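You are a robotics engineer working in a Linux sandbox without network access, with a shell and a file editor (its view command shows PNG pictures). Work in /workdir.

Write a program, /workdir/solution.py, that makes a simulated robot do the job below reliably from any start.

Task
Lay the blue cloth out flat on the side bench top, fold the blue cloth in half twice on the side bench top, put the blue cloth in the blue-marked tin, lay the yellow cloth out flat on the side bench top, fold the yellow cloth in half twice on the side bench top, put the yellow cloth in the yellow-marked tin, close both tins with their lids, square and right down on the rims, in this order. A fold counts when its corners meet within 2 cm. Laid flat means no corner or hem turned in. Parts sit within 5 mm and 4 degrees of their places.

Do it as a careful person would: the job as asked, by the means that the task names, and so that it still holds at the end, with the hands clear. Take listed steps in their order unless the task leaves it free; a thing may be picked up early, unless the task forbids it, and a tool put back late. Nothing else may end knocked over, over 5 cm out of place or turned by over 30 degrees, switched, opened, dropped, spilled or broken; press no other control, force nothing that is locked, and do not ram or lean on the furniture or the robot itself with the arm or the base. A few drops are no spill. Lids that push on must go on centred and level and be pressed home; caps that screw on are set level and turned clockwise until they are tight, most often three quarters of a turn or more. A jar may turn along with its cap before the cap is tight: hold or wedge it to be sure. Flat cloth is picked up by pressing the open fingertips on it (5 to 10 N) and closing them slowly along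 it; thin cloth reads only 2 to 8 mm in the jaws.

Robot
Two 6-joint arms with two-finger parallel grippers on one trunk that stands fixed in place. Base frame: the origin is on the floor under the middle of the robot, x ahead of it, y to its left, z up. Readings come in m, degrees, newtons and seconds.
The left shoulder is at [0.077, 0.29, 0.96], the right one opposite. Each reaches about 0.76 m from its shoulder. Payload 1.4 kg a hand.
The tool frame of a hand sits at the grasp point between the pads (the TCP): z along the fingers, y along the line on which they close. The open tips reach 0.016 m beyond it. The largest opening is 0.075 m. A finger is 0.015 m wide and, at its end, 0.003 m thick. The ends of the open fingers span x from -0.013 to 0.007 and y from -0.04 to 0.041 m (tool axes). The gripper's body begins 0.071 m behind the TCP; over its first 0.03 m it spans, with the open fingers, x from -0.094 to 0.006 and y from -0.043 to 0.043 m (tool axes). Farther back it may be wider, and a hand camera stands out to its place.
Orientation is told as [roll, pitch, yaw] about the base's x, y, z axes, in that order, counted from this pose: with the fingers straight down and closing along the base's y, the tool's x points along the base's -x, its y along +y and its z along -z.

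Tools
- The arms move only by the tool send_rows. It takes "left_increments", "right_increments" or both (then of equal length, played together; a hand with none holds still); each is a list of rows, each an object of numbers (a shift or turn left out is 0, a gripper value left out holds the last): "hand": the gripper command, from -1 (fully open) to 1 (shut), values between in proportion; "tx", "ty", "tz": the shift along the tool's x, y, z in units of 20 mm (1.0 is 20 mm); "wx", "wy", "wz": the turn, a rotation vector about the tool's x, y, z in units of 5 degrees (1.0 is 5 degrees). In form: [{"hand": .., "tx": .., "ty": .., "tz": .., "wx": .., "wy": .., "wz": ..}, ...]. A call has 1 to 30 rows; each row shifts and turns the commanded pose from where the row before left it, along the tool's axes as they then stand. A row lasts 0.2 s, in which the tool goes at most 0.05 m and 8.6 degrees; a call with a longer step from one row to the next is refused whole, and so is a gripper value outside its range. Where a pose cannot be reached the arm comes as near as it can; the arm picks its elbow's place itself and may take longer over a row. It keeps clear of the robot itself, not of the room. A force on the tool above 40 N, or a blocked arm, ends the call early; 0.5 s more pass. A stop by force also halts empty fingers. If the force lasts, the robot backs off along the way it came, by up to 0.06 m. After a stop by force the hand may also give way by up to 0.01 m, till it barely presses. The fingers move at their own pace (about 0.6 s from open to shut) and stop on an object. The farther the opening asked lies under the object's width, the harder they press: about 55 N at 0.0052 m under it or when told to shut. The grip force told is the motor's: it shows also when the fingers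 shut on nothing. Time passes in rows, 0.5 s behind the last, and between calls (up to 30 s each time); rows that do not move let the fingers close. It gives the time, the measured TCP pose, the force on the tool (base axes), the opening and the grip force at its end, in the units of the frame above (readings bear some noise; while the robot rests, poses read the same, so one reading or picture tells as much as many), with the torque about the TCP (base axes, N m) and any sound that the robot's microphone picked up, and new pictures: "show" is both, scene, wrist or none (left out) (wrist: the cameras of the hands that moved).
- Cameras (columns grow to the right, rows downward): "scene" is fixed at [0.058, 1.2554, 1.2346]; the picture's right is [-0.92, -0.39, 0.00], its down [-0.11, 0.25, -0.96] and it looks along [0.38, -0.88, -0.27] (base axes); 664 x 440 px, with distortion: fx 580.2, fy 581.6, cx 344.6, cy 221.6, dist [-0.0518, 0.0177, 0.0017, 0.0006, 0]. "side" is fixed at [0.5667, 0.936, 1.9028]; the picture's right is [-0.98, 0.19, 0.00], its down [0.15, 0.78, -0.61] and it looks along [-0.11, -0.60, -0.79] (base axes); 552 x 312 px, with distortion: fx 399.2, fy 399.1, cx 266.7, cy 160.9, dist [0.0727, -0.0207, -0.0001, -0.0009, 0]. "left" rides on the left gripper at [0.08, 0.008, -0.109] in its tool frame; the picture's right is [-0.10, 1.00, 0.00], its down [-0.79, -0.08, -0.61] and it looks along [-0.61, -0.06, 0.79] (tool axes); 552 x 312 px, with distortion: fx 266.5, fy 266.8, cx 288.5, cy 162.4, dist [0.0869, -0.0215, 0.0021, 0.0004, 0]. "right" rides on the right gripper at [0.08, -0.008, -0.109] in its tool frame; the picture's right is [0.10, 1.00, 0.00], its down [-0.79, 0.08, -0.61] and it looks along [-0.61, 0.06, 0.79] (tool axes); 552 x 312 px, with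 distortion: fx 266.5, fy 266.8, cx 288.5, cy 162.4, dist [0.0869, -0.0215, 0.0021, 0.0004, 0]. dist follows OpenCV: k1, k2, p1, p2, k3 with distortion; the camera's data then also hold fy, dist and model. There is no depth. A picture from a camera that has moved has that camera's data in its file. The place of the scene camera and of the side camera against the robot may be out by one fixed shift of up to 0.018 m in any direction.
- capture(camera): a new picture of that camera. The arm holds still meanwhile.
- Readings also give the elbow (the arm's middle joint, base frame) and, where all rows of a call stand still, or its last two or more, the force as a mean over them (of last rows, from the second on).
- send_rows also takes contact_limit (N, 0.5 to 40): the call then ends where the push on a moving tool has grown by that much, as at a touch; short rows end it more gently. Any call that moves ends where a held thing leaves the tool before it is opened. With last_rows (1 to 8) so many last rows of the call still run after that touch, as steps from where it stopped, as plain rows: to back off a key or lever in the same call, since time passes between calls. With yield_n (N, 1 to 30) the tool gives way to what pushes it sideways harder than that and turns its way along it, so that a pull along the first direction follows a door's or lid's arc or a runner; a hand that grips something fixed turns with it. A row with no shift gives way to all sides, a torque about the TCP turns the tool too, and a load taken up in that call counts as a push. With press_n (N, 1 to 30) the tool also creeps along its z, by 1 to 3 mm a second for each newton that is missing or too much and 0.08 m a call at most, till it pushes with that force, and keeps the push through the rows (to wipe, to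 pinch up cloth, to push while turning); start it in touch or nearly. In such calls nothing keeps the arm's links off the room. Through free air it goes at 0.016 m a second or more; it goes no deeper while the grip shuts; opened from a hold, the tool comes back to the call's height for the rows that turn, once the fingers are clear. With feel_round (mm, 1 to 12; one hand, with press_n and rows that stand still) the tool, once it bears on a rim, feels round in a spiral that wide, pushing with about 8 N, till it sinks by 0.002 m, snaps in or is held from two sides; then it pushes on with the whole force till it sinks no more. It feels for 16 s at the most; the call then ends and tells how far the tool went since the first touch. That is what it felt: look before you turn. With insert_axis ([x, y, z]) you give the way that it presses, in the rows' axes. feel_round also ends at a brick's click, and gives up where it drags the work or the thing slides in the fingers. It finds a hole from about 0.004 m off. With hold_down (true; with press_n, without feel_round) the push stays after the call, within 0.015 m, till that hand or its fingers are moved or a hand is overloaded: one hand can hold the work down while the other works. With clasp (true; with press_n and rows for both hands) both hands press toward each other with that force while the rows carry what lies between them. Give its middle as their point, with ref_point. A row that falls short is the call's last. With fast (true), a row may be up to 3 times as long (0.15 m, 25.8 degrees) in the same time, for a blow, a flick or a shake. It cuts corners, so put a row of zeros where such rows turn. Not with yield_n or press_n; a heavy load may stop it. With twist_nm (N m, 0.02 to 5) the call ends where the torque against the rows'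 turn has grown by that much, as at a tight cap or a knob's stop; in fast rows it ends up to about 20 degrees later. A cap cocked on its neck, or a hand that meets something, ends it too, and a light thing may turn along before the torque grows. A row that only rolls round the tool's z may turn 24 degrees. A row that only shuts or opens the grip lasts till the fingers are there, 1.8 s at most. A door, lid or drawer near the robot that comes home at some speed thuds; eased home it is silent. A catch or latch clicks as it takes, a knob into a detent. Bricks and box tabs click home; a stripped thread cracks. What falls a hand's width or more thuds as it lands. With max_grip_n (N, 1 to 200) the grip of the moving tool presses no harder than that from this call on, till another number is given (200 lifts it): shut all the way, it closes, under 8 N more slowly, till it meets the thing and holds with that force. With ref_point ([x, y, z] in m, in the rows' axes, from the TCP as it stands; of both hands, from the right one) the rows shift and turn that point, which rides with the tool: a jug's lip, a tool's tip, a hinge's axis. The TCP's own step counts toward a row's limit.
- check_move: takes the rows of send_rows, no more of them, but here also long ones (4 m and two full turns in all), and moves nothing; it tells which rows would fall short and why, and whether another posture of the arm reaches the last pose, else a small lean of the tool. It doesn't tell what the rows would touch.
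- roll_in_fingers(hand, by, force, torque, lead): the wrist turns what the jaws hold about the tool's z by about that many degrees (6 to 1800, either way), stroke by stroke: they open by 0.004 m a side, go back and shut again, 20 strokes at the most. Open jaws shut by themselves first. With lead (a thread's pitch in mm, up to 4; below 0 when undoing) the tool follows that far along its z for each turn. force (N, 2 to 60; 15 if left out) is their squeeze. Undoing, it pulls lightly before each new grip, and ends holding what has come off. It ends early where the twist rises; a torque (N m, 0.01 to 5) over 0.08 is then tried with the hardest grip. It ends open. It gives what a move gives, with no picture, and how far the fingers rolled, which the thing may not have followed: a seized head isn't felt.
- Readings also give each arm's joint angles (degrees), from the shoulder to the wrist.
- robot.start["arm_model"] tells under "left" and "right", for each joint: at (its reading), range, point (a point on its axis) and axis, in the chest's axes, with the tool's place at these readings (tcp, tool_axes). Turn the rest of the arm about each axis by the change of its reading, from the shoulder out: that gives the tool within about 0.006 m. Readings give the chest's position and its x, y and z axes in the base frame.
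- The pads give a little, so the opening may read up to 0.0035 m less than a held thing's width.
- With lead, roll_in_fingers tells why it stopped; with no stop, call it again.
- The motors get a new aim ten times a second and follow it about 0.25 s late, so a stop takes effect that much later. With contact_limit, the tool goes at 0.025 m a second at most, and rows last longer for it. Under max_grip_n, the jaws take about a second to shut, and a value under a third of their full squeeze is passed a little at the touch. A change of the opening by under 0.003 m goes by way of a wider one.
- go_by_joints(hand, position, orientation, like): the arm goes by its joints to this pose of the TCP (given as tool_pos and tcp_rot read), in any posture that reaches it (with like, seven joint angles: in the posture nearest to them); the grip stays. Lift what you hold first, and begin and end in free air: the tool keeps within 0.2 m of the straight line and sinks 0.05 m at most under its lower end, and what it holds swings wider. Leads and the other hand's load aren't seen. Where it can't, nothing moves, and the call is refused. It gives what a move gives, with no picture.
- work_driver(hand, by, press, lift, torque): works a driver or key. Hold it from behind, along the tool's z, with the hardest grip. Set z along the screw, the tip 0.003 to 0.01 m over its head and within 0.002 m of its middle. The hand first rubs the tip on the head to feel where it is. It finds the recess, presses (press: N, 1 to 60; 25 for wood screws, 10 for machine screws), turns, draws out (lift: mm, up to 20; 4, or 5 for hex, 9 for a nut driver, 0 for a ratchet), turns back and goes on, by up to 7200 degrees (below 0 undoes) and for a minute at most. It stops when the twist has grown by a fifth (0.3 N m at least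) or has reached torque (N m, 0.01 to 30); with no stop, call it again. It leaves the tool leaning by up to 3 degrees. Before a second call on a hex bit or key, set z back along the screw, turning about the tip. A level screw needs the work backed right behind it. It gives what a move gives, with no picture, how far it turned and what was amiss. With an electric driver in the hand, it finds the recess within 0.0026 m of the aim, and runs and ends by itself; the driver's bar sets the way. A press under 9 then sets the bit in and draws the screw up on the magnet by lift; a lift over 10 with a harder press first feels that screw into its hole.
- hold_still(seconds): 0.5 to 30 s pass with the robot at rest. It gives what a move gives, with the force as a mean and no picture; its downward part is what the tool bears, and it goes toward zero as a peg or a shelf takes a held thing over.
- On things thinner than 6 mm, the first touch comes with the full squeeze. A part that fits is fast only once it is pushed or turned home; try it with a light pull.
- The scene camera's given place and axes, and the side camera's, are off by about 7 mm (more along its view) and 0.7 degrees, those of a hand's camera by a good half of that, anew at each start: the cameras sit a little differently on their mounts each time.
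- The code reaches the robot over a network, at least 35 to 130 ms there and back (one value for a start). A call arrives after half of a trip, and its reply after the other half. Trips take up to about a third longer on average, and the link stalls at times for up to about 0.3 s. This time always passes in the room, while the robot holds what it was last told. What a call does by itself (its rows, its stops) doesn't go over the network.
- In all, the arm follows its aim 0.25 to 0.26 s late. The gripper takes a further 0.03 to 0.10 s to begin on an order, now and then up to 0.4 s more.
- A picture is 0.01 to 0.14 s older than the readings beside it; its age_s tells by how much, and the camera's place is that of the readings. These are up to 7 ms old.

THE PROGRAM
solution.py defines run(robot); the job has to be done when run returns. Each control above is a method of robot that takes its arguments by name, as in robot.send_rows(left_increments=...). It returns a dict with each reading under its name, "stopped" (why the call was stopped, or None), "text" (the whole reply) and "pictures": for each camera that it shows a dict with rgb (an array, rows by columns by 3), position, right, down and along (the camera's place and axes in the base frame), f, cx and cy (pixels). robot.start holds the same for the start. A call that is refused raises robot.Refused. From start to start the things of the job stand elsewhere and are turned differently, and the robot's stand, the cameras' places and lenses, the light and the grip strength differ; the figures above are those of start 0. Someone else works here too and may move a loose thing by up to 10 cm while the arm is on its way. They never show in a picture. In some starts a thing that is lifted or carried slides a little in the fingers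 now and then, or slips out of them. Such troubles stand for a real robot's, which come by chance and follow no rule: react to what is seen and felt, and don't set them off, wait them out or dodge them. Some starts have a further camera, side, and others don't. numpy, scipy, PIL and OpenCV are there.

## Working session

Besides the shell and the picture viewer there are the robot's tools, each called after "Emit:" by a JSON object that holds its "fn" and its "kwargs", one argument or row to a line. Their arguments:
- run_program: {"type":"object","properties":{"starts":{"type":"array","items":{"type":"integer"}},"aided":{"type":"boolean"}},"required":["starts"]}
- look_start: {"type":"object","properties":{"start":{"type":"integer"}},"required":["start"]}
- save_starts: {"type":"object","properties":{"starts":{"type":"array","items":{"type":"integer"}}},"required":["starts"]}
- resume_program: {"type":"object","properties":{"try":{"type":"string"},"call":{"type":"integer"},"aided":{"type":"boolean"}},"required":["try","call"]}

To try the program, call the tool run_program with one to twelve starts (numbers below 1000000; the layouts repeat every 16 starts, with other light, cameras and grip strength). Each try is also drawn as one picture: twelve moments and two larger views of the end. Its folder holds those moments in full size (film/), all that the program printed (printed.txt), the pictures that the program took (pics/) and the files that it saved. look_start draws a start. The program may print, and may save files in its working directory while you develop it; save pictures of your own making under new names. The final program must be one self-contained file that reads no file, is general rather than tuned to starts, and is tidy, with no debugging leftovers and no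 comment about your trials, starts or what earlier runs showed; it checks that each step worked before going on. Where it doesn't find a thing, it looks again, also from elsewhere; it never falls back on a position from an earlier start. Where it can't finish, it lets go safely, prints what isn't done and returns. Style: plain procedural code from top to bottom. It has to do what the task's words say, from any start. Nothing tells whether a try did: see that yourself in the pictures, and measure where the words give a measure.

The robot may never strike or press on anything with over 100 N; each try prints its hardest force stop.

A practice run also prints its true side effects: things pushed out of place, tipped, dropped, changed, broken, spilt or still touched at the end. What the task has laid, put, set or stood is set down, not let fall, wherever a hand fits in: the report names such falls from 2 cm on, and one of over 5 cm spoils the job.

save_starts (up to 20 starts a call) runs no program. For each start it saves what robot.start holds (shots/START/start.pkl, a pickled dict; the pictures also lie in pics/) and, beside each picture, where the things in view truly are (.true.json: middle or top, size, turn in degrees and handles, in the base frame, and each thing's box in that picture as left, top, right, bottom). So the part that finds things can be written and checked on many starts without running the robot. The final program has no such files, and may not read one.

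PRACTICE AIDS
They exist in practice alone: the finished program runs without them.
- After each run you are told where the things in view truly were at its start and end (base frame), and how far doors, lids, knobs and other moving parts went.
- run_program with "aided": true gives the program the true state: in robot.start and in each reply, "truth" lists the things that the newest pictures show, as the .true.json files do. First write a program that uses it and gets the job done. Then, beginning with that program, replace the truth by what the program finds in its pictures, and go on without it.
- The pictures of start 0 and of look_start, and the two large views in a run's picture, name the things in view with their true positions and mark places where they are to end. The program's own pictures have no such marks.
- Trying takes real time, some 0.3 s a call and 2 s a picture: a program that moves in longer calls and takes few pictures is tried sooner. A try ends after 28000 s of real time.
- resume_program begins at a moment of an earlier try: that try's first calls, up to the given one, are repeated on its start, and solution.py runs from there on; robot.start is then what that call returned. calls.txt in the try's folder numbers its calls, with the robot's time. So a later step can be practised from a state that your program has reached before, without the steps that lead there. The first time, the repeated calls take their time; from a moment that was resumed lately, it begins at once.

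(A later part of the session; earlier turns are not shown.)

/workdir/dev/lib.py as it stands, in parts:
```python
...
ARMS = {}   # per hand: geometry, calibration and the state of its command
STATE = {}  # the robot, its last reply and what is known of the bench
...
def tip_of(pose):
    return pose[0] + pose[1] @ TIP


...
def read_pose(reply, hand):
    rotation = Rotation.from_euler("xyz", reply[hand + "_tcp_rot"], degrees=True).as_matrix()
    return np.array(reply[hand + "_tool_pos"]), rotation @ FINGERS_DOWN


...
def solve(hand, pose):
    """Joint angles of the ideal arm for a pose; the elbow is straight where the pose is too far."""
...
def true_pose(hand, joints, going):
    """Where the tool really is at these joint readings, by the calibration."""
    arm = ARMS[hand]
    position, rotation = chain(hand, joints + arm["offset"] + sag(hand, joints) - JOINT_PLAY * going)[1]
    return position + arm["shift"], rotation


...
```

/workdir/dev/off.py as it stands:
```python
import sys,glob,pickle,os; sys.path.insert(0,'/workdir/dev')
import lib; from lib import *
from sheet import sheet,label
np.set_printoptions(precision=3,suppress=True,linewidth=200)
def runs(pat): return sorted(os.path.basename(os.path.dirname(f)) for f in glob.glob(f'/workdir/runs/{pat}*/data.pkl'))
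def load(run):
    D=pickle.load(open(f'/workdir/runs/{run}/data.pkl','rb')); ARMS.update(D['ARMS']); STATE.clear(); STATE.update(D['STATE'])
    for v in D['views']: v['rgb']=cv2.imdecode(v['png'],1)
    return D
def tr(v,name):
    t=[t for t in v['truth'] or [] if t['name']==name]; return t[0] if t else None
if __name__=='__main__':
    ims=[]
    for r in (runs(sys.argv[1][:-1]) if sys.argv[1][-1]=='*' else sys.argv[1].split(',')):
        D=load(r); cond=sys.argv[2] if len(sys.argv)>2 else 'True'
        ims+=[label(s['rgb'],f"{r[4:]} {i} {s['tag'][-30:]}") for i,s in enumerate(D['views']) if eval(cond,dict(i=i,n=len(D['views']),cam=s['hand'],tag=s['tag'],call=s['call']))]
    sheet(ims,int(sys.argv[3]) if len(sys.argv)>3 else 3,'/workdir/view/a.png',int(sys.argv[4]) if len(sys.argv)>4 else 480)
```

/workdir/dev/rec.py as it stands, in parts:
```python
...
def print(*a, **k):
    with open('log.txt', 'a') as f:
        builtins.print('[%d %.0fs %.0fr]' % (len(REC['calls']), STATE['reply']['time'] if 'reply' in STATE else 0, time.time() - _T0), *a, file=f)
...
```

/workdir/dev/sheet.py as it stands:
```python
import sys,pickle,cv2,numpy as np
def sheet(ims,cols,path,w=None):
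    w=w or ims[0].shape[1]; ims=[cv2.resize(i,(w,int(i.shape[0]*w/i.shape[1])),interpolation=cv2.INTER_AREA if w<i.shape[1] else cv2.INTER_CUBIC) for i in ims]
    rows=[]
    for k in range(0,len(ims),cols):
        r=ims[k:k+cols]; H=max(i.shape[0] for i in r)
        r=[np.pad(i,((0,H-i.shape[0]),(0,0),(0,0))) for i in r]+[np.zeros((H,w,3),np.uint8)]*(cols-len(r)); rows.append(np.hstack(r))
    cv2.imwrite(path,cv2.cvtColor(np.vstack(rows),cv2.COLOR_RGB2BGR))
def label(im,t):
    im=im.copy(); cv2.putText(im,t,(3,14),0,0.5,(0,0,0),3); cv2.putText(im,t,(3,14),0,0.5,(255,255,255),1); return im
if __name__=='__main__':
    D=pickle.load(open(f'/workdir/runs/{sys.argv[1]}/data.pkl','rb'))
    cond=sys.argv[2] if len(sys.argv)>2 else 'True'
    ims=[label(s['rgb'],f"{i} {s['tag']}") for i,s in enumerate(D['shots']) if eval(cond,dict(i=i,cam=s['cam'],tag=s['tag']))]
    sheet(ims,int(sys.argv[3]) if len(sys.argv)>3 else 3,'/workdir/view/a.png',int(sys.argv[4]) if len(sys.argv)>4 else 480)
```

View /workdir/view/a.png

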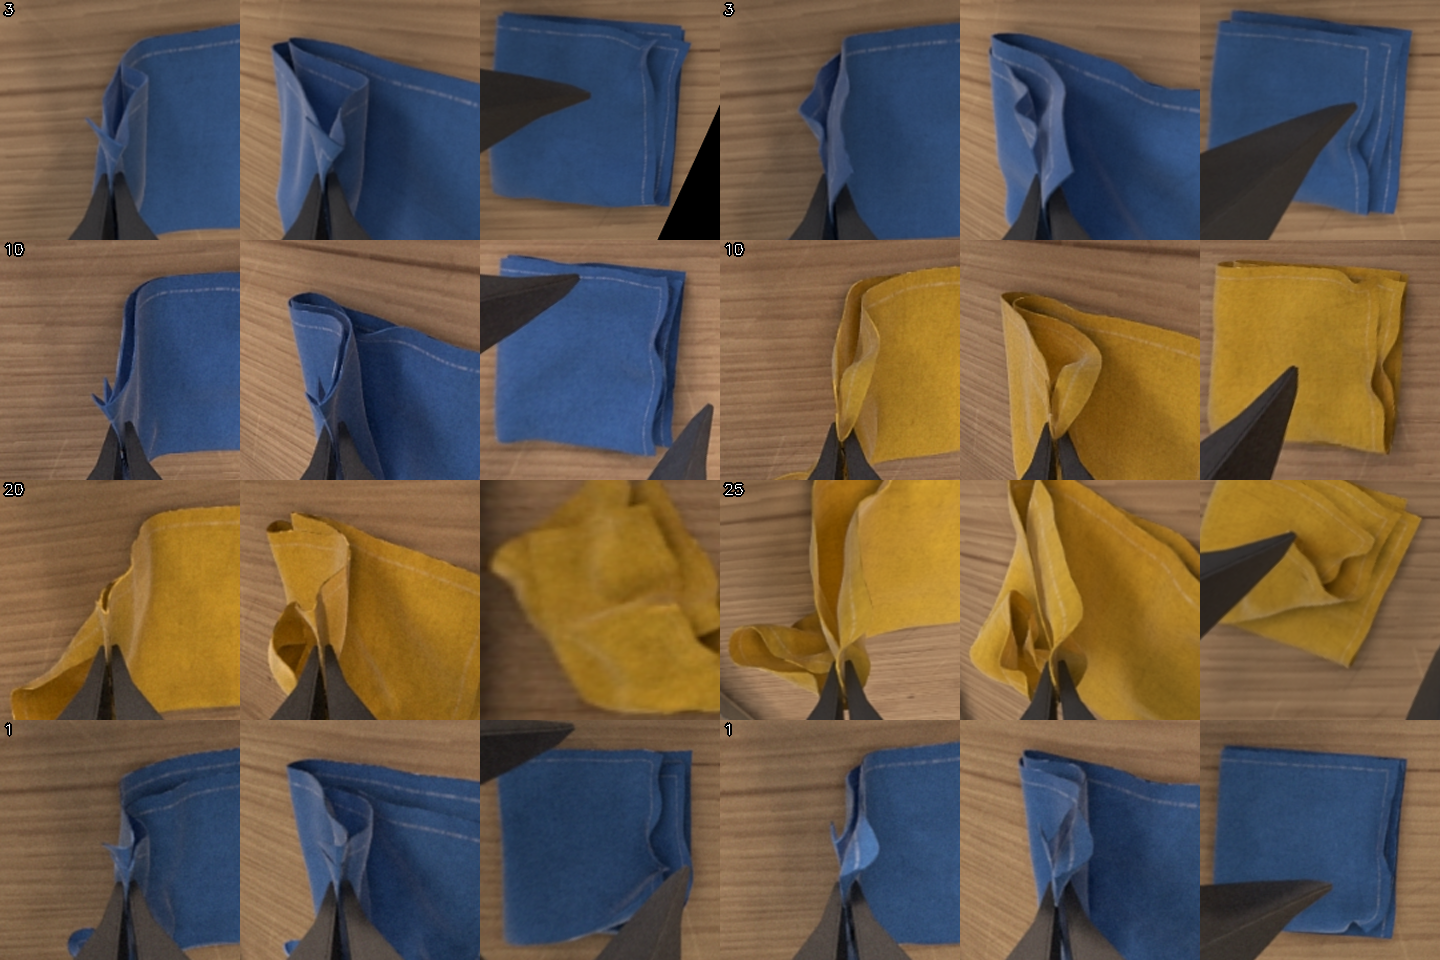

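```bash
cd /workdir/dev; python3 - <<'E'
from off import *
rows=[]
for r in sum([runs(p) for p in ('079','080','082')],[]):
    D=pickle.load(open(f'/workdir/runs/{r}/data.pkl','rb')); V=D['views']; ARMS.update(D['ARMS']); STATE.update(D['STATE']); C=D['calls']; on=0
    if 'fix' not in D['STATE']: continue
    R,tt=STATE['fix']
    for v in V:
        t=v['colour'] and tr(v,v['colour']+' cloth')
        if not t: continue
        c=np.array(t['own_corners'])-[0,0,.73]; c[:,:2]=c[:,:2]@R.T+tt
        if v['tag']=='fold1':
            o=np.argsort(c[:,1])[:2]; top,bot=o[np.argsort(f[o,0])]; on=1; head=r[1:3]+':'+r[9:]; base=np.argsort(c[:,1])[2:]
        if v['tag']=='state': f=c; k0=v['call']
        if not on: continue
        if v['tag']=='pinched':
            s=' bt%d base%d'%((f[top]-f[bot])[1]*1e3,(c-f)[base,1].mean()*1e3)
            K=[k for k in range(k0,v['call']) if C[k]['name']=='send_rows' and C[k]['by'][-2]=='shut_on']
            for k in K[:2]:
                o=C[k]['out']; p=true_pose('left',solve('left',read_pose(o,'left')),0); g=o['left_finger_gap']; y=p[1][:,1]; t=tip_of(p)-[0,f[bot,1],STATE['bench_z']]; a,b=(t-y*g/2)*1e3,(t+y*g/2)*1e3
                s+=' | o%.0f,%.1f i%.0f,%.1f F%.0f,%.0f T%.2f'%(a[1],a[2],b[1],b[2],*o['left_contact_force'][1:],o['left_ft_torque'][0])
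            s+=' g%.1f'%(g*1e3)
        if v['tag']=='laid back': rows.append((-.2,head+s))
        if v['tag']=='fold2': on=0; rows.append(((c[bot]-c[top])[1],head+s))
for a,s in sorted(rows): print(round(a*1e3),s)
E
```

```text
-200 80:26 bt-24 base-3 | o-37,2.3 i8,2.5 F-3,15 T0.39 | o-10,3.1 i8,4.8 F-4,4 T-0.02 g18.2
-200 82:23 bt-10 base2 | o-26,-2.0 i19,-1.7 F-1,12 T0.31 | o22,0.1 i24,0.4 F-5,8 T0.03 g1.8
-200 82:5 bt0 base-3 | o-14,-0.4 i31,-0.4 F-1,10 T0.22 | o29,1.4 i31,1.7 F-5,8 T0.05 g2.3
-133 79:39 bt-2 base-1 | o-14,-2.2 i31,-1.9 F-1,9 T0.20 | o14,-0.6 i36,1.0 F-1,1 T-0.05 g21.7
-58 82:20 bt-10 base-1 | o-22,-4.3 i23,-3.8 F-1,10 T0.25 | o23,-3.0 i25,-2.7 F-3,6 T0.05 g2.1
-38 79:19 bt-15 base1 | o-29,-2.9 i16,-2.1 F-3,13 T0.33 | o18,-1.6 i25,-0.6 F-4,7 T0.04 g6.5
-33 82:23 bt-12 base-2 | o-27,-1.7 i24,-1.3 F-1,12 T0.31 | o27,0.2 i30,0.5 F-5,7 T0.03 g2.3
-29 80:53 bt0 base0 | o-18,-0.7 i27,-0.3 F1,12 T0.23 | o25,-0.2 i27,0.1 F-4,8 T-0.01 g2.2
-23 82:3 bt-6 base-4 | o-16,-2.6 i29,-1.7 F-3,13 T0.37 | o30,-0.8 i32,-0.4 F-5,8 T0.03 g2.3
-22 82:10 bt-6 base-2 | o-18,1.2 i27,1.5 F-1,10 T0.21 | o27,1.9 i29,2.1 F-3,7 T0.00 g2.1
-21 79:16 bt2 base0 | o-10,-0.3 i34,-0.1 F-2,13 T0.32 | o35,1.2 i37,1.5 F-6,9 T0.01 g2.2
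-17 82:25 bt8 base-9 | o-13,0.5 i32,1.4 F4,13 T0.26 | o28,2.3 i30,2.6 F-4,8 T0.00 g2.1
-17 79:4 bt0 base-4 | o-16,-3.5 i29,-2.9 F-2,12 T0.33 | o33,-2.1 i35,-1.7 F-3,7 T0.01 g2.4
-16 80:6 bt-8 base0 | o-16,2.2 i29,2.5 F0,11 T0.29 | o18,2.9 i26,3.8 F-1,4 T0.01 g8.2
-16 82:3 bt0 base-3 | o-12,-2.7 i33,-1.9 F-4,13 T0.35 | o22,1.0 i33,2.6 F4,1 T-0.03 g11.6
-15 80:6 bt-4 base-5 | o-12,2.7 i33,2.6 F-0,10 T0.25 | o32,3.1 i34,3.3 F-2,6 T0.00 g2.1
-15 80:28 bt-4 base-2 | o-14,-2.0 i31,-1.4 F-3,15 T0.36 | o29,-0.5 i31,-0.2 F-5,8 T0.05 g2.1
-13 79:7 bt1 base-9 | o-9,-2.0 i36,-1.4 F-0,11 T0.29 | o40,-0.3 i42,0.2 F-4,7 T0.05 g2.9
-13 79:13 bt4 base-2 | o-11,-0.1 i33,0.3 F2,14 T0.26 | o32,1.3 i34,1.5 F-5,9 T0.00 g2.0
-12 82:12 bt1 base-12 | o-10,-1.7 i34,-1.1 F-0,10 T0.20 | o36,-0.6 i39,-0.2 F-4,8 T0.07 g3.1
-12 80:24 bt3 base-5 | o-12,-2.3 i32,-1.9 F1,11 T0.29 | o31,-1.1 i34,-0.8 F-5,8 T-0.02 g2.4
-12 82:1 bt-5 base0 | o-15,1.4 i30,1.7 F-1,11 T0.30 | o31,2.5 i33,2.8 F-4,8 T0.02 g2.5
-10 80:26 bt-26 base0 | o-36,2.2 i15,2.3 F-3,15 T0.44 | o11,2.9 i14,3.2 F-5,9 T0.00 g2.5
-9 82:10 bt0 base0 | o-12,0.8 i33,1.0 F-1,14 T0.32 | o30,1.6 i33,1.9 F-5,8 T0.01 g2.9
-9 82:8 bt3 base0 | o-9,-1.8 i36,-1.2 F-2,12 T0.30 | o37,-0.8 i40,-0.4 F-5,8 T0.05 g3.2
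-6 79:18 bt0 base-3 | o-13,-0.6 i32,-0.1 F-1,13 T0.33 | o33,0.4 i35,0.7 F-5,8 T0.03 g2.3
-5 79:2 bt2 base-3 | o-15,-1.6 i30,-1.1 F1,9 T0.19 | o31,-0.8 i34,-0.3 F-4,6 T0.03 g3.4
-5 80:15 bt1 base0 | o-9,-1.8 i36,-1.6 F-2,11 T0.33 | o38,-0.7 i41,-0.3 F-5,7 T0.04 g3.0
-4 79:13 bt6 base-4 | o-10,0.2 i34,0.6 F-0,9 T0.23 | o34,1.5 i37,1.9 F-5,8 T0.02 g3.1
-3 82:8 bt-3 base-1 | o-15,-1.8 i30,-1.3 F-3,13 T0.30 | o31,-0.6 i34,-0.2 F-4,7 T0.04 g2.4
-3 80:11 bt0 base-4 | o-12,-1.0 i33,-0.4 F-0,10 T0.24 | o37,0.2 i40,0.7 F-5,8 T0.01 g3.1
-2 82:5 bt4 base0 | o-13,-0.5 i38,-0.5 F-1,11 T0.27 | o32,-1.0 i40,0.0 F-5,7 T0.02 g8.1
-2 82:5 bt9 base-1 | o-11,-0.6 i34,-0.2 F0,12 T0.23 | o30,-0.4 i33,-0.0 F-5,9 T-0.01 g3.2
-2 82:1 bt4 base-2 | o-10,0.9 i34,1.5 F-1,14 T0.28 | o34,1.9 i37,2.3 F-5,9 T0.04 g3.1
-1 80:9 bt20 base-5 | o-23,-2.1 i21,-1.5 F-2,12 T0.30 | o19,-1.3 i21,-1.0 F-5,8 T0.05 g2.5
-1 80:17 bt5 base0 | o-11,0.5 i34,1.0 F-2,14 T0.36 | o33,1.7 i36,2.1 F-4,10 T0.05 g3.4
0 80:14 bt0 base0 | o-14,-2.1 i30,-1.6 F-1,10 T0.23 | o27,0.1 i35,1.3 F1,3 T0.02 g8.3
1 82:31 bt2 base0 | o-12,-1.3 i32,-1.1 F-2,14 T0.35 | o34,-0.1 i36,0.3 F-5,8 T0.03 g2.7
```

```bash
cd /workdir/dev; ls; wc -l p*.py; cat p6_fold.py
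```

```text
F
L
M
N
O
__pycache__
ba.py
big.py
build.py
calls.py
corner.py
corners.pkl
crop.py
ed.py
feas.py
film.py
fit.py
kin.py
lib.py
mock.py
off.py
ortho.py
over.py
p1_arm.py
p2_vision.py
p3_cloth.py
p4_hold.py
p5_flat.py
p6_fold.py
p7_lids.py
p8_run.py
plot.py
probe.pkl
queue.txt
rec.py
shapes.py
sheet.py
st.py
st2.py
stat1.py
stat2.py
summ.py
t_a.py
t_b.py
t_body.py
t_c.py
t_cal.py
t_d.py
t_e.py
t_f.py
t_f2.py
t_flat.py
t_g.py
t_h.py
t_i.py
t_j.py
t_k.py
t_l.py
t_m.py
t_n.py
t_o.py
t_p.py
t_q.py
t_r.py
t_s.py
t_t.py
t_u.py
tips.py
tucks.py
vis.py
x_body.py
x_cal.py
x_dyn.py
x_f1.py
x_f2.py
x_flat.py
x_fold.py
x_lid.py
x_lv.py
x_one.py
x_pinch.py
x_sc.py
x_scoop.py
x_sw.py
x_t2.py
x_tin.py
x_two.py
zoom.py
   398 p1_arm.py
   311 p2_vision.py
   215 p3_cloth.py
   333 p4_hold.py
   304 p5_flat.py
   242 p6_fold.py
   232 p7_lids.py
    27 p8_run.py
    10 plot.py
  2072 total


# ---------------------------------------------------------------- folding

ROUNDS = 30  # of looking at a cloth and doing what it needs next


def side_middle(shape, ends):
    """The point of the outline that lies half way between two corners."""
    return shape["outline"][np.linalg.norm(shape["outline"] - ends[:, None], axis=2).max(0).argmin()]


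def fold_fault(shape, folds):
    """How far the layers lie apart, by the outline of a cloth that is folded in half this often."""
    sides = np.sort(cv2.minAreaRect(shape["outline"].astype(np.float32))[1])
    print("extent", folds, np.round(sides * 1e3), "fill %.2f" % (shape["area"] / sides.prod()))  #DEV
    return max(np.abs(sides * [2, folds] - 1.055 * CLOTH).max(), (0.95 - shape["area"] / sides.prod()) * CLOTH)


def corner_fault(colour, shape, hand="left", height=0.011):
    """How far the top corner of the twice folded cloth, where its two seams meet, lies from the outline's corner.

    It is also at fault where the cloth inside those seams isn't plain: then another layer's edge lies there.
    """
    tip, out = outline_corners(shape)[3], diagonal(find_quad(shape), 3)
    view = best_view(dict(views=shape["views"] + views_of(hand, around(tip, 0.03), 1, True)), tip - out * 0.015)
    ticks = np.arange(-0.012, 0.07, 0.0006)
    a, b = (np.r_[toward(heading(out) + angle * DEG), 0] for angle in (135, -135))
    points = above(tip, height) + ticks[:, None, None] * a + ticks[:, None] * b
    image, cloth = sample(view, stitch_brightness(view, colour), points), shrunk(sample(view, cloth_pixels(view, colour), points) > 0.5, 7)
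    seams = []
    for axis in (0, 1):
        smooth = ndimage.gaussian_filter(image, np.roll([0.7, 2.1], axis))
        ridge = np.clip((smooth - np.maximum(np.roll(smooth, 3, axis), np.roll(smooth, -3, axis))) / SEAM[colour], -0.5, 1) * cloth
        seams.append(np.max([np.mean([np.roll(ridge, (round(k * slope), -k), (axis, 1 - axis)) for k in range(3, 36, 2)], axis=0)
                             for slope in np.arange(-0.3, 0.31, 0.05)], axis=0))
    score = np.minimum(*seams)[:-48, :-48]
    row, column = np.unravel_index(score.argmax(), score.shape)
    shade = sample(view, np.log(view["rgb"].mean(2) + 5), points)
    detail = np.abs(ndimage.gaussian_filter(shade, 1.5) - ndimage.gaussian_filter(shade, 3.5))[row + 9:row + 45, column + 9:column + 45]
    print("extent corner s%.2f d%.0f r%.0f" % (score.max(), distance(points[row, column], tip - out * 0.0055) * 1e3, np.percentile(detail, 97) * 1e3))  #DEV
    return max(distance(points[row, column], tip - out * 0.0055), np.percentile(detail, 97) / 2)


def first_fold(colour, shape):
    """Lift the cloth by the middles of its side hems, so that it hangs doubled, and lay it down with the corners trailing."""
    corners, grips = outline_corners(shape), {}
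    for hand, ends in zip(HANDS, (corners[[3, 2]], corners[[0, 1]])):
        yaw = heading(ends[1] - ends[0]) - SIDE[hand] * np.pi / 2
        grips[hand] = make_grip(hand, shape, side_middle(shape, ends) + unit(ends[0] - ends[1]) * 0.002, yaw, 15, margin=0.007)
    if not (all(grips.values()) and pinch(colour, grips, 1)):
        return False
    plan = dict(line=toward(np.pi / 2), rotations={hand: turn((-SIDE[hand] * np.pi / 2 - grip["yaw"]) * UP) @ grip["rotation"]
                                                   for hand, grip in grips.items()})
    middle = work_spot(colour, CLOTH / 2, 0.04)
    STATE["cloths"][colour] = around(middle, 0.13)
    route = ((-0.145, 0.135), (-0.135, 0.115), (-0.055, 0.085), (0.005, 0.03), (0.023, 0.012), (0.035, 0.008))
    if not (hang(plan, middle + [route[0][0], 0], route[0][1])
            and carry([edge_at(plan, middle + [ahead, 0], up) for ahead, up in route[1:]], stride=0.012)):
        return False
    slip_off(dict.fromkeys(HANDS, np.array([0.025, 0])))
    rep("fold1")  #DEV
    return True


def tin_lean(colour):
    """By how many degrees the right hand has to lean to reach into the tin."""
    return next((lean for lean in range(0, 43, 3)
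                 if leeway("right", tip_pose(STATE["tins"][colour], 0.01, attitude(tins_yaw(), lean * DEG))) > 0), 0)


def brush(hand, spot, way):
    """Stroke the fingertips this way over a hem that stands up, and press it flat at the spot."""
    floor = spot[2] - STATE["bench_z"]
    poses = [within_reach(hand, tip_pose(spot[:2] - way * back, floor + up, aimed(hand)[1])) for back, up in (
        (0.06, 0.055), (0.06, 0.035), (0.055, 0.02), (0.046, 0.015), (0.037, 0.014), (0.028, 0.013), (0.02, 0.012), (0.012, 0.011),
        (0.005, 0.009), (0, 0.005), (0, 0))]
    move({hand: poses[0]}, gaps={hand: 0}, rest=1)
    play({hand: poses}, push=[0] * len(poses) + [3], rest=3, free=False)
    rise([hand], 0.06, stride=0.02)


def scoop(hand, colour, grip):
    """Scoop up the hems and peel them back; where a layer stays behind, lay the others back on it."""
    if not (grip and pinch(colour, {hand: grip}, 1)):
        return False
    rep("pinched")  #DEV
    way = unit(grip["bite"][0] - grip["bite"][1])
    hem, along = grip["bite"][0] - way * 0.016, toward(grip["yaw"])
    if not carry([{hand: tip_pose(jaws(grip) - way * 0.055, 0.074, grip["rotation"])}], stride=0.012, rest=2):
        return False
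    view = look(hand)
    strip = np.array([[above(jaws(grip) + way * out + along * aside, 0.002) for out in np.arange(-0.008, 0.015, 0.002)]
                      for aside in np.arange(-0.024, 0.02, 0.002)])
    own, bare = (sample(view, mask, strip).sum() for mask in cloth_and_ground(view, colour))
    print("left behind", round(own), round(bare)); rep("peeled")  #DEV
    if own <= bare / 3:
        return True
    STATE["deeper"] = min(STATE["deeper"] + 0.006, 0.012)
    if carry([{hand: tip_pose(jaws(grip) + way * ahead, height, grip["rotation"])} for ahead, height in ((-0.008, 0.035), (0.002, 0.012))],
             stride=0.01):
        slip_off({hand: way * 0.014})
        for aside in (0, -0.022):
            brush(hand, above(hem + along * aside, 0.003), way)
        rep("laid back")  #DEV
    return False


def turn_over(landing, route, **options):
    """Take the left hand through places (beyond the landing's bite, height, degrees by which the fingers point back)."""
    spot, way = landing["bite"][1], toward(landing["yaw"] + np.pi / 2)
    return carry([{"left": leant(tip_pose(spot + way * beyond, up, attitude(landing["yaw"])), roll * DEG, heading(-way))}
                  for beyond, up, roll in route], stride=0.012, **options)


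def second_fold(colour, shape):
    """Scoop up both layers at the right, turn that half over on to the left one and draw the square within the right hand's reach."""
    corners = find_quad(shape)
    way = unit(corners[3] - corners[0])
    grip, landing = (make_grip("left", shape, corners[near] + 0.25 * (corners[far] - corners[near]), heading(way) - np.pi / 2,
                               gap=0.036 + STATE["deeper"], layers=2, push=9, hover=0.025) for near, far in ((0, 1), (3, 2)))
    if not (landing and scoop("left", colour, grip)
            and turn_over(landing, ((-0.088, 0.088, 20), (-0.053, 0.078, 35), (-0.022, 0.052, 45)), rest=2, free=True)):
        return False
    landing["target"] = corners[3]
    if follow_edge("left", colour, landing):  # the lower half may have been drawn along
        shift = landing["target"] - corners[3]
        landing["bite"], corners = landing["bite"] + shift, corners + shift
    rep("over")  #DEV
    if not turn_over(landing, ((-0.003, 0.025, 45), (0.001, 0.01, 45)), rest=1):
        return False
    print("NOTE track", np.round((tip_of(measured("left"))[:2] - landing["bite"][1]) * 1e3), np.round((corners - find_quad(shape))[0] * 1e3))  #DEV
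    move({"left": here("left", 0.016)}, gaps={"left": 0.02}, rest=2, free=False)
    turn_over(landing, ((0.023, 0.03, 45), (0.023, 0.06, 0)))
    rep("off")  #DEV
    STATE["cloths"][colour] = around(corners.mean(0) - way * 0.05, 0.09)
    brush("left", above(corners[3] - way * 0.006 + unit(corners[2] - corners[3]) * 0.016, 0.003), way)
    rep("fold2")  #DEV
    first, last = (within_reach("left", tip_pose(corners.mean(0) + way * ahead, 0.003, attitude(grip["yaw"]))) for ahead in (0.035, -0.075))
    if put_down("left", first, 4):
        move({"left": last}, stride=0.008, push=4, rest=1, free=False)
    rep("drawn")  #DEV
    return rise(["left"], CLEAR, stride=0.02)


def stow(colour, shape):
    """Scoop the folded cloth up by the hems next to its corners and trail it into its tin; tell whether it left the bench."""
    park(["left"])
    locate_tins()
    corners, tin, square = find_quad(shape), STATE["tins"][colour], tins_yaw()
    yaw = heading(corners[2] - corners[3])
    grip = make_grip("right", shape, corners[3] + 0.4 * (corners[2] - corners[3]), yaw, tin_lean(colour),
                     gap=0.047 + STATE["deeper"], layers=4, push=11, hover=0.03)
    if not scoop("right", colour, grip):
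        return False
    way, offsets = toward(square + np.pi / 2), shape["outline"] - jaws(grip)
    ends, length = offsets @ toward(yaw), (offsets @ toward(yaw - np.pi / 2)).max()
    spot, rotation = tin - toward(square) * (ends.min() + ends.max() - 0.008) / 2, turn((square - yaw) * UP) @ grip["rotation"]
    lift = [{"right": tip_pose(jaws(grip) - way * back * length, up, grip["rotation"])} for back, up in ((0.8, length), (1, 0.16))]
    route = [{"right": tip_pose(spot + way * aside, up, rotation)} for aside, up in (
        (0.12, 0.16), (-0.055, 0.16), (-0.055, length + 0.02), (0.4 * length - 0.055, 0.9 * length),
        (0.7 * length - 0.055, 0.65 * length), (0.93 * length - 0.055, 0.35 * length), (length - 0.055, 0.012))]
    if carry(lift, stride=0.015, rest=2) and carry(route[:2], stride=0.02, rest=3, free=True) and carry(route[2:], stride=0.01, rest=1):
        rep("in")  #DEV
        slip_off({"right": way * 0.014})
        rep("off")  #DEV
        brush("right", above(spot + toward(square) * (ends.min() + 0.018) + way * 0.055, 0.006), way)
        rep("stowed")  #DEV
        print("tin", np.round(tin * 1e3))  #DEV
    return True


def lies_in_tin(colour):
    """Tell whether the cloth covers the word in its tin and keeps within the rim."""
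    tin = STATE["tins"][colour]
    views = views_of("right", around(tin, 0.1), 3, True)
    rim = tin + square_sides(tins_yaw(), RIM, (0,), (-0.004,))[0]
    rim = np.dstack([rim, np.full(rim.shape[:2], STATE["bench_z"] + TIN_HEIGHT)])
    over = sum(sample(view, tint(view, colour), rim) for view in views) > len(views) - 0.5
    print("in tin?", np.sum(over), [find_lettering(view, colour) is None for view in views])  #DEV
    shape = cloth_shape(views, colour, tin, TIN / 2, 0.006, inside_tin=True)
    if shape: fold_fault(shape, 2), corner_fault(colour, dict(shape, views=views), "right", 0.016)  #DEV
    return np.sum(over) < 2 and all(find_lettering(view, colour) is None for view in views)


def fetch_back(colour):
    """Pinch up a cloth that lies in or on the tins and bring it back to the free part of the bench."""
    middle = np.mean(list(STATE["tins"].values()), axis=0)
    views = views_of("right", around(middle, 0.2), 3)
    points = grid(middle, 0.3, 0.003, 0.008)
    cloth = sum(sample(view, tint(view, colour), points) for view in views) > len(views) / 2
    off = np.min([np.abs((points[..., :2] - tin) @ turn(tins_yaw() * UP)[:2, :2]).max(2) for tin in STATE["tins"].values()], axis=0)
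    if any(find_lettering(view, colour) is not None for view in views):
        cloth &= np.abs(points[..., :2] - STATE["tins"][colour]).max(2) > TIN / 2
    depth = ndimage.distance_transform_edt(cloth & (np.abs(off - TIN / 2) > 0.012)) * 0.003
    if depth.max() < 0.012:
        return False
    spot = points.reshape(-1, 3)[depth.argmax(), :2]
    yaw = heading(spot - ARMS["right"]["base"][:2])
    over = within_reach("right", tip_pose(spot, 0.02, attitude(yaw)))
    grip = dict(bite=[spot + way * toward(yaw + np.pi / 2) * PINCH_GAP / 2 for way in (1, -1)], rotation=over[1], layers=0, push=PINCH_PUSH)
    if travel({"right": within_reach("right", tip_pose(spot, CLEAR, over[1]))}, gaps={"right": PINCH_GAP}) \
            and move({"right": over}, stride=0.015) and not shut_on({"right": grip}):
        STATE["cloths"][colour] = around(work_spot(colour), 0.16)
        carry([{"right": here("right", 0.3)}, {"right": here("right", 0.3, work_spot(colour) - spot)}])
        set_down(colour)
    return True


def put_away(colour):
    """Lay the cloth flat, fold it twice and put it in its tin; a fold that has gone wrong is opened again."""
    folds = 0
    STATE.update(tried=[], area=0, stalls=0, stretches=0, combings=0)
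    for count in range(ROUNDS):
        if OVER(): return False  #DEV
        set_down(colour)
        park(["right"])
        shape, spare = survey_cloth(colour), 0.03 * (count / ROUNDS) ** 4
        STATE["shape"] = shape; DEV("state"); mark("round")  #DEV
        if shape is None:
            park(["left"])
            if not fetch_back(colour):
                return False
            folds = 0
        elif folds == 2 and fold_fault(shape, 2) < 0.017 + spare and corner_fault(colour, shape) < 0.015 + spare:
            if stow(colour, shape):
                set_down(colour)
                if lies_in_tin(colour):
                    del STATE["cloths"][colour]
                    return True
                fetch_back(colour)
                folds = 0
        elif folds and fold_fault(shape, 1) < 0.01 + spare:
            if second_fold(colour, shape):
                STATE["deeper"] = 0
            folds = 2
        elif flatten(colour, shape, 0.007 + spare):
            first_fold(colour, shape)
            folds, STATE["deeper"] = 1, 0
        else:
            folds = 0
    return False
```

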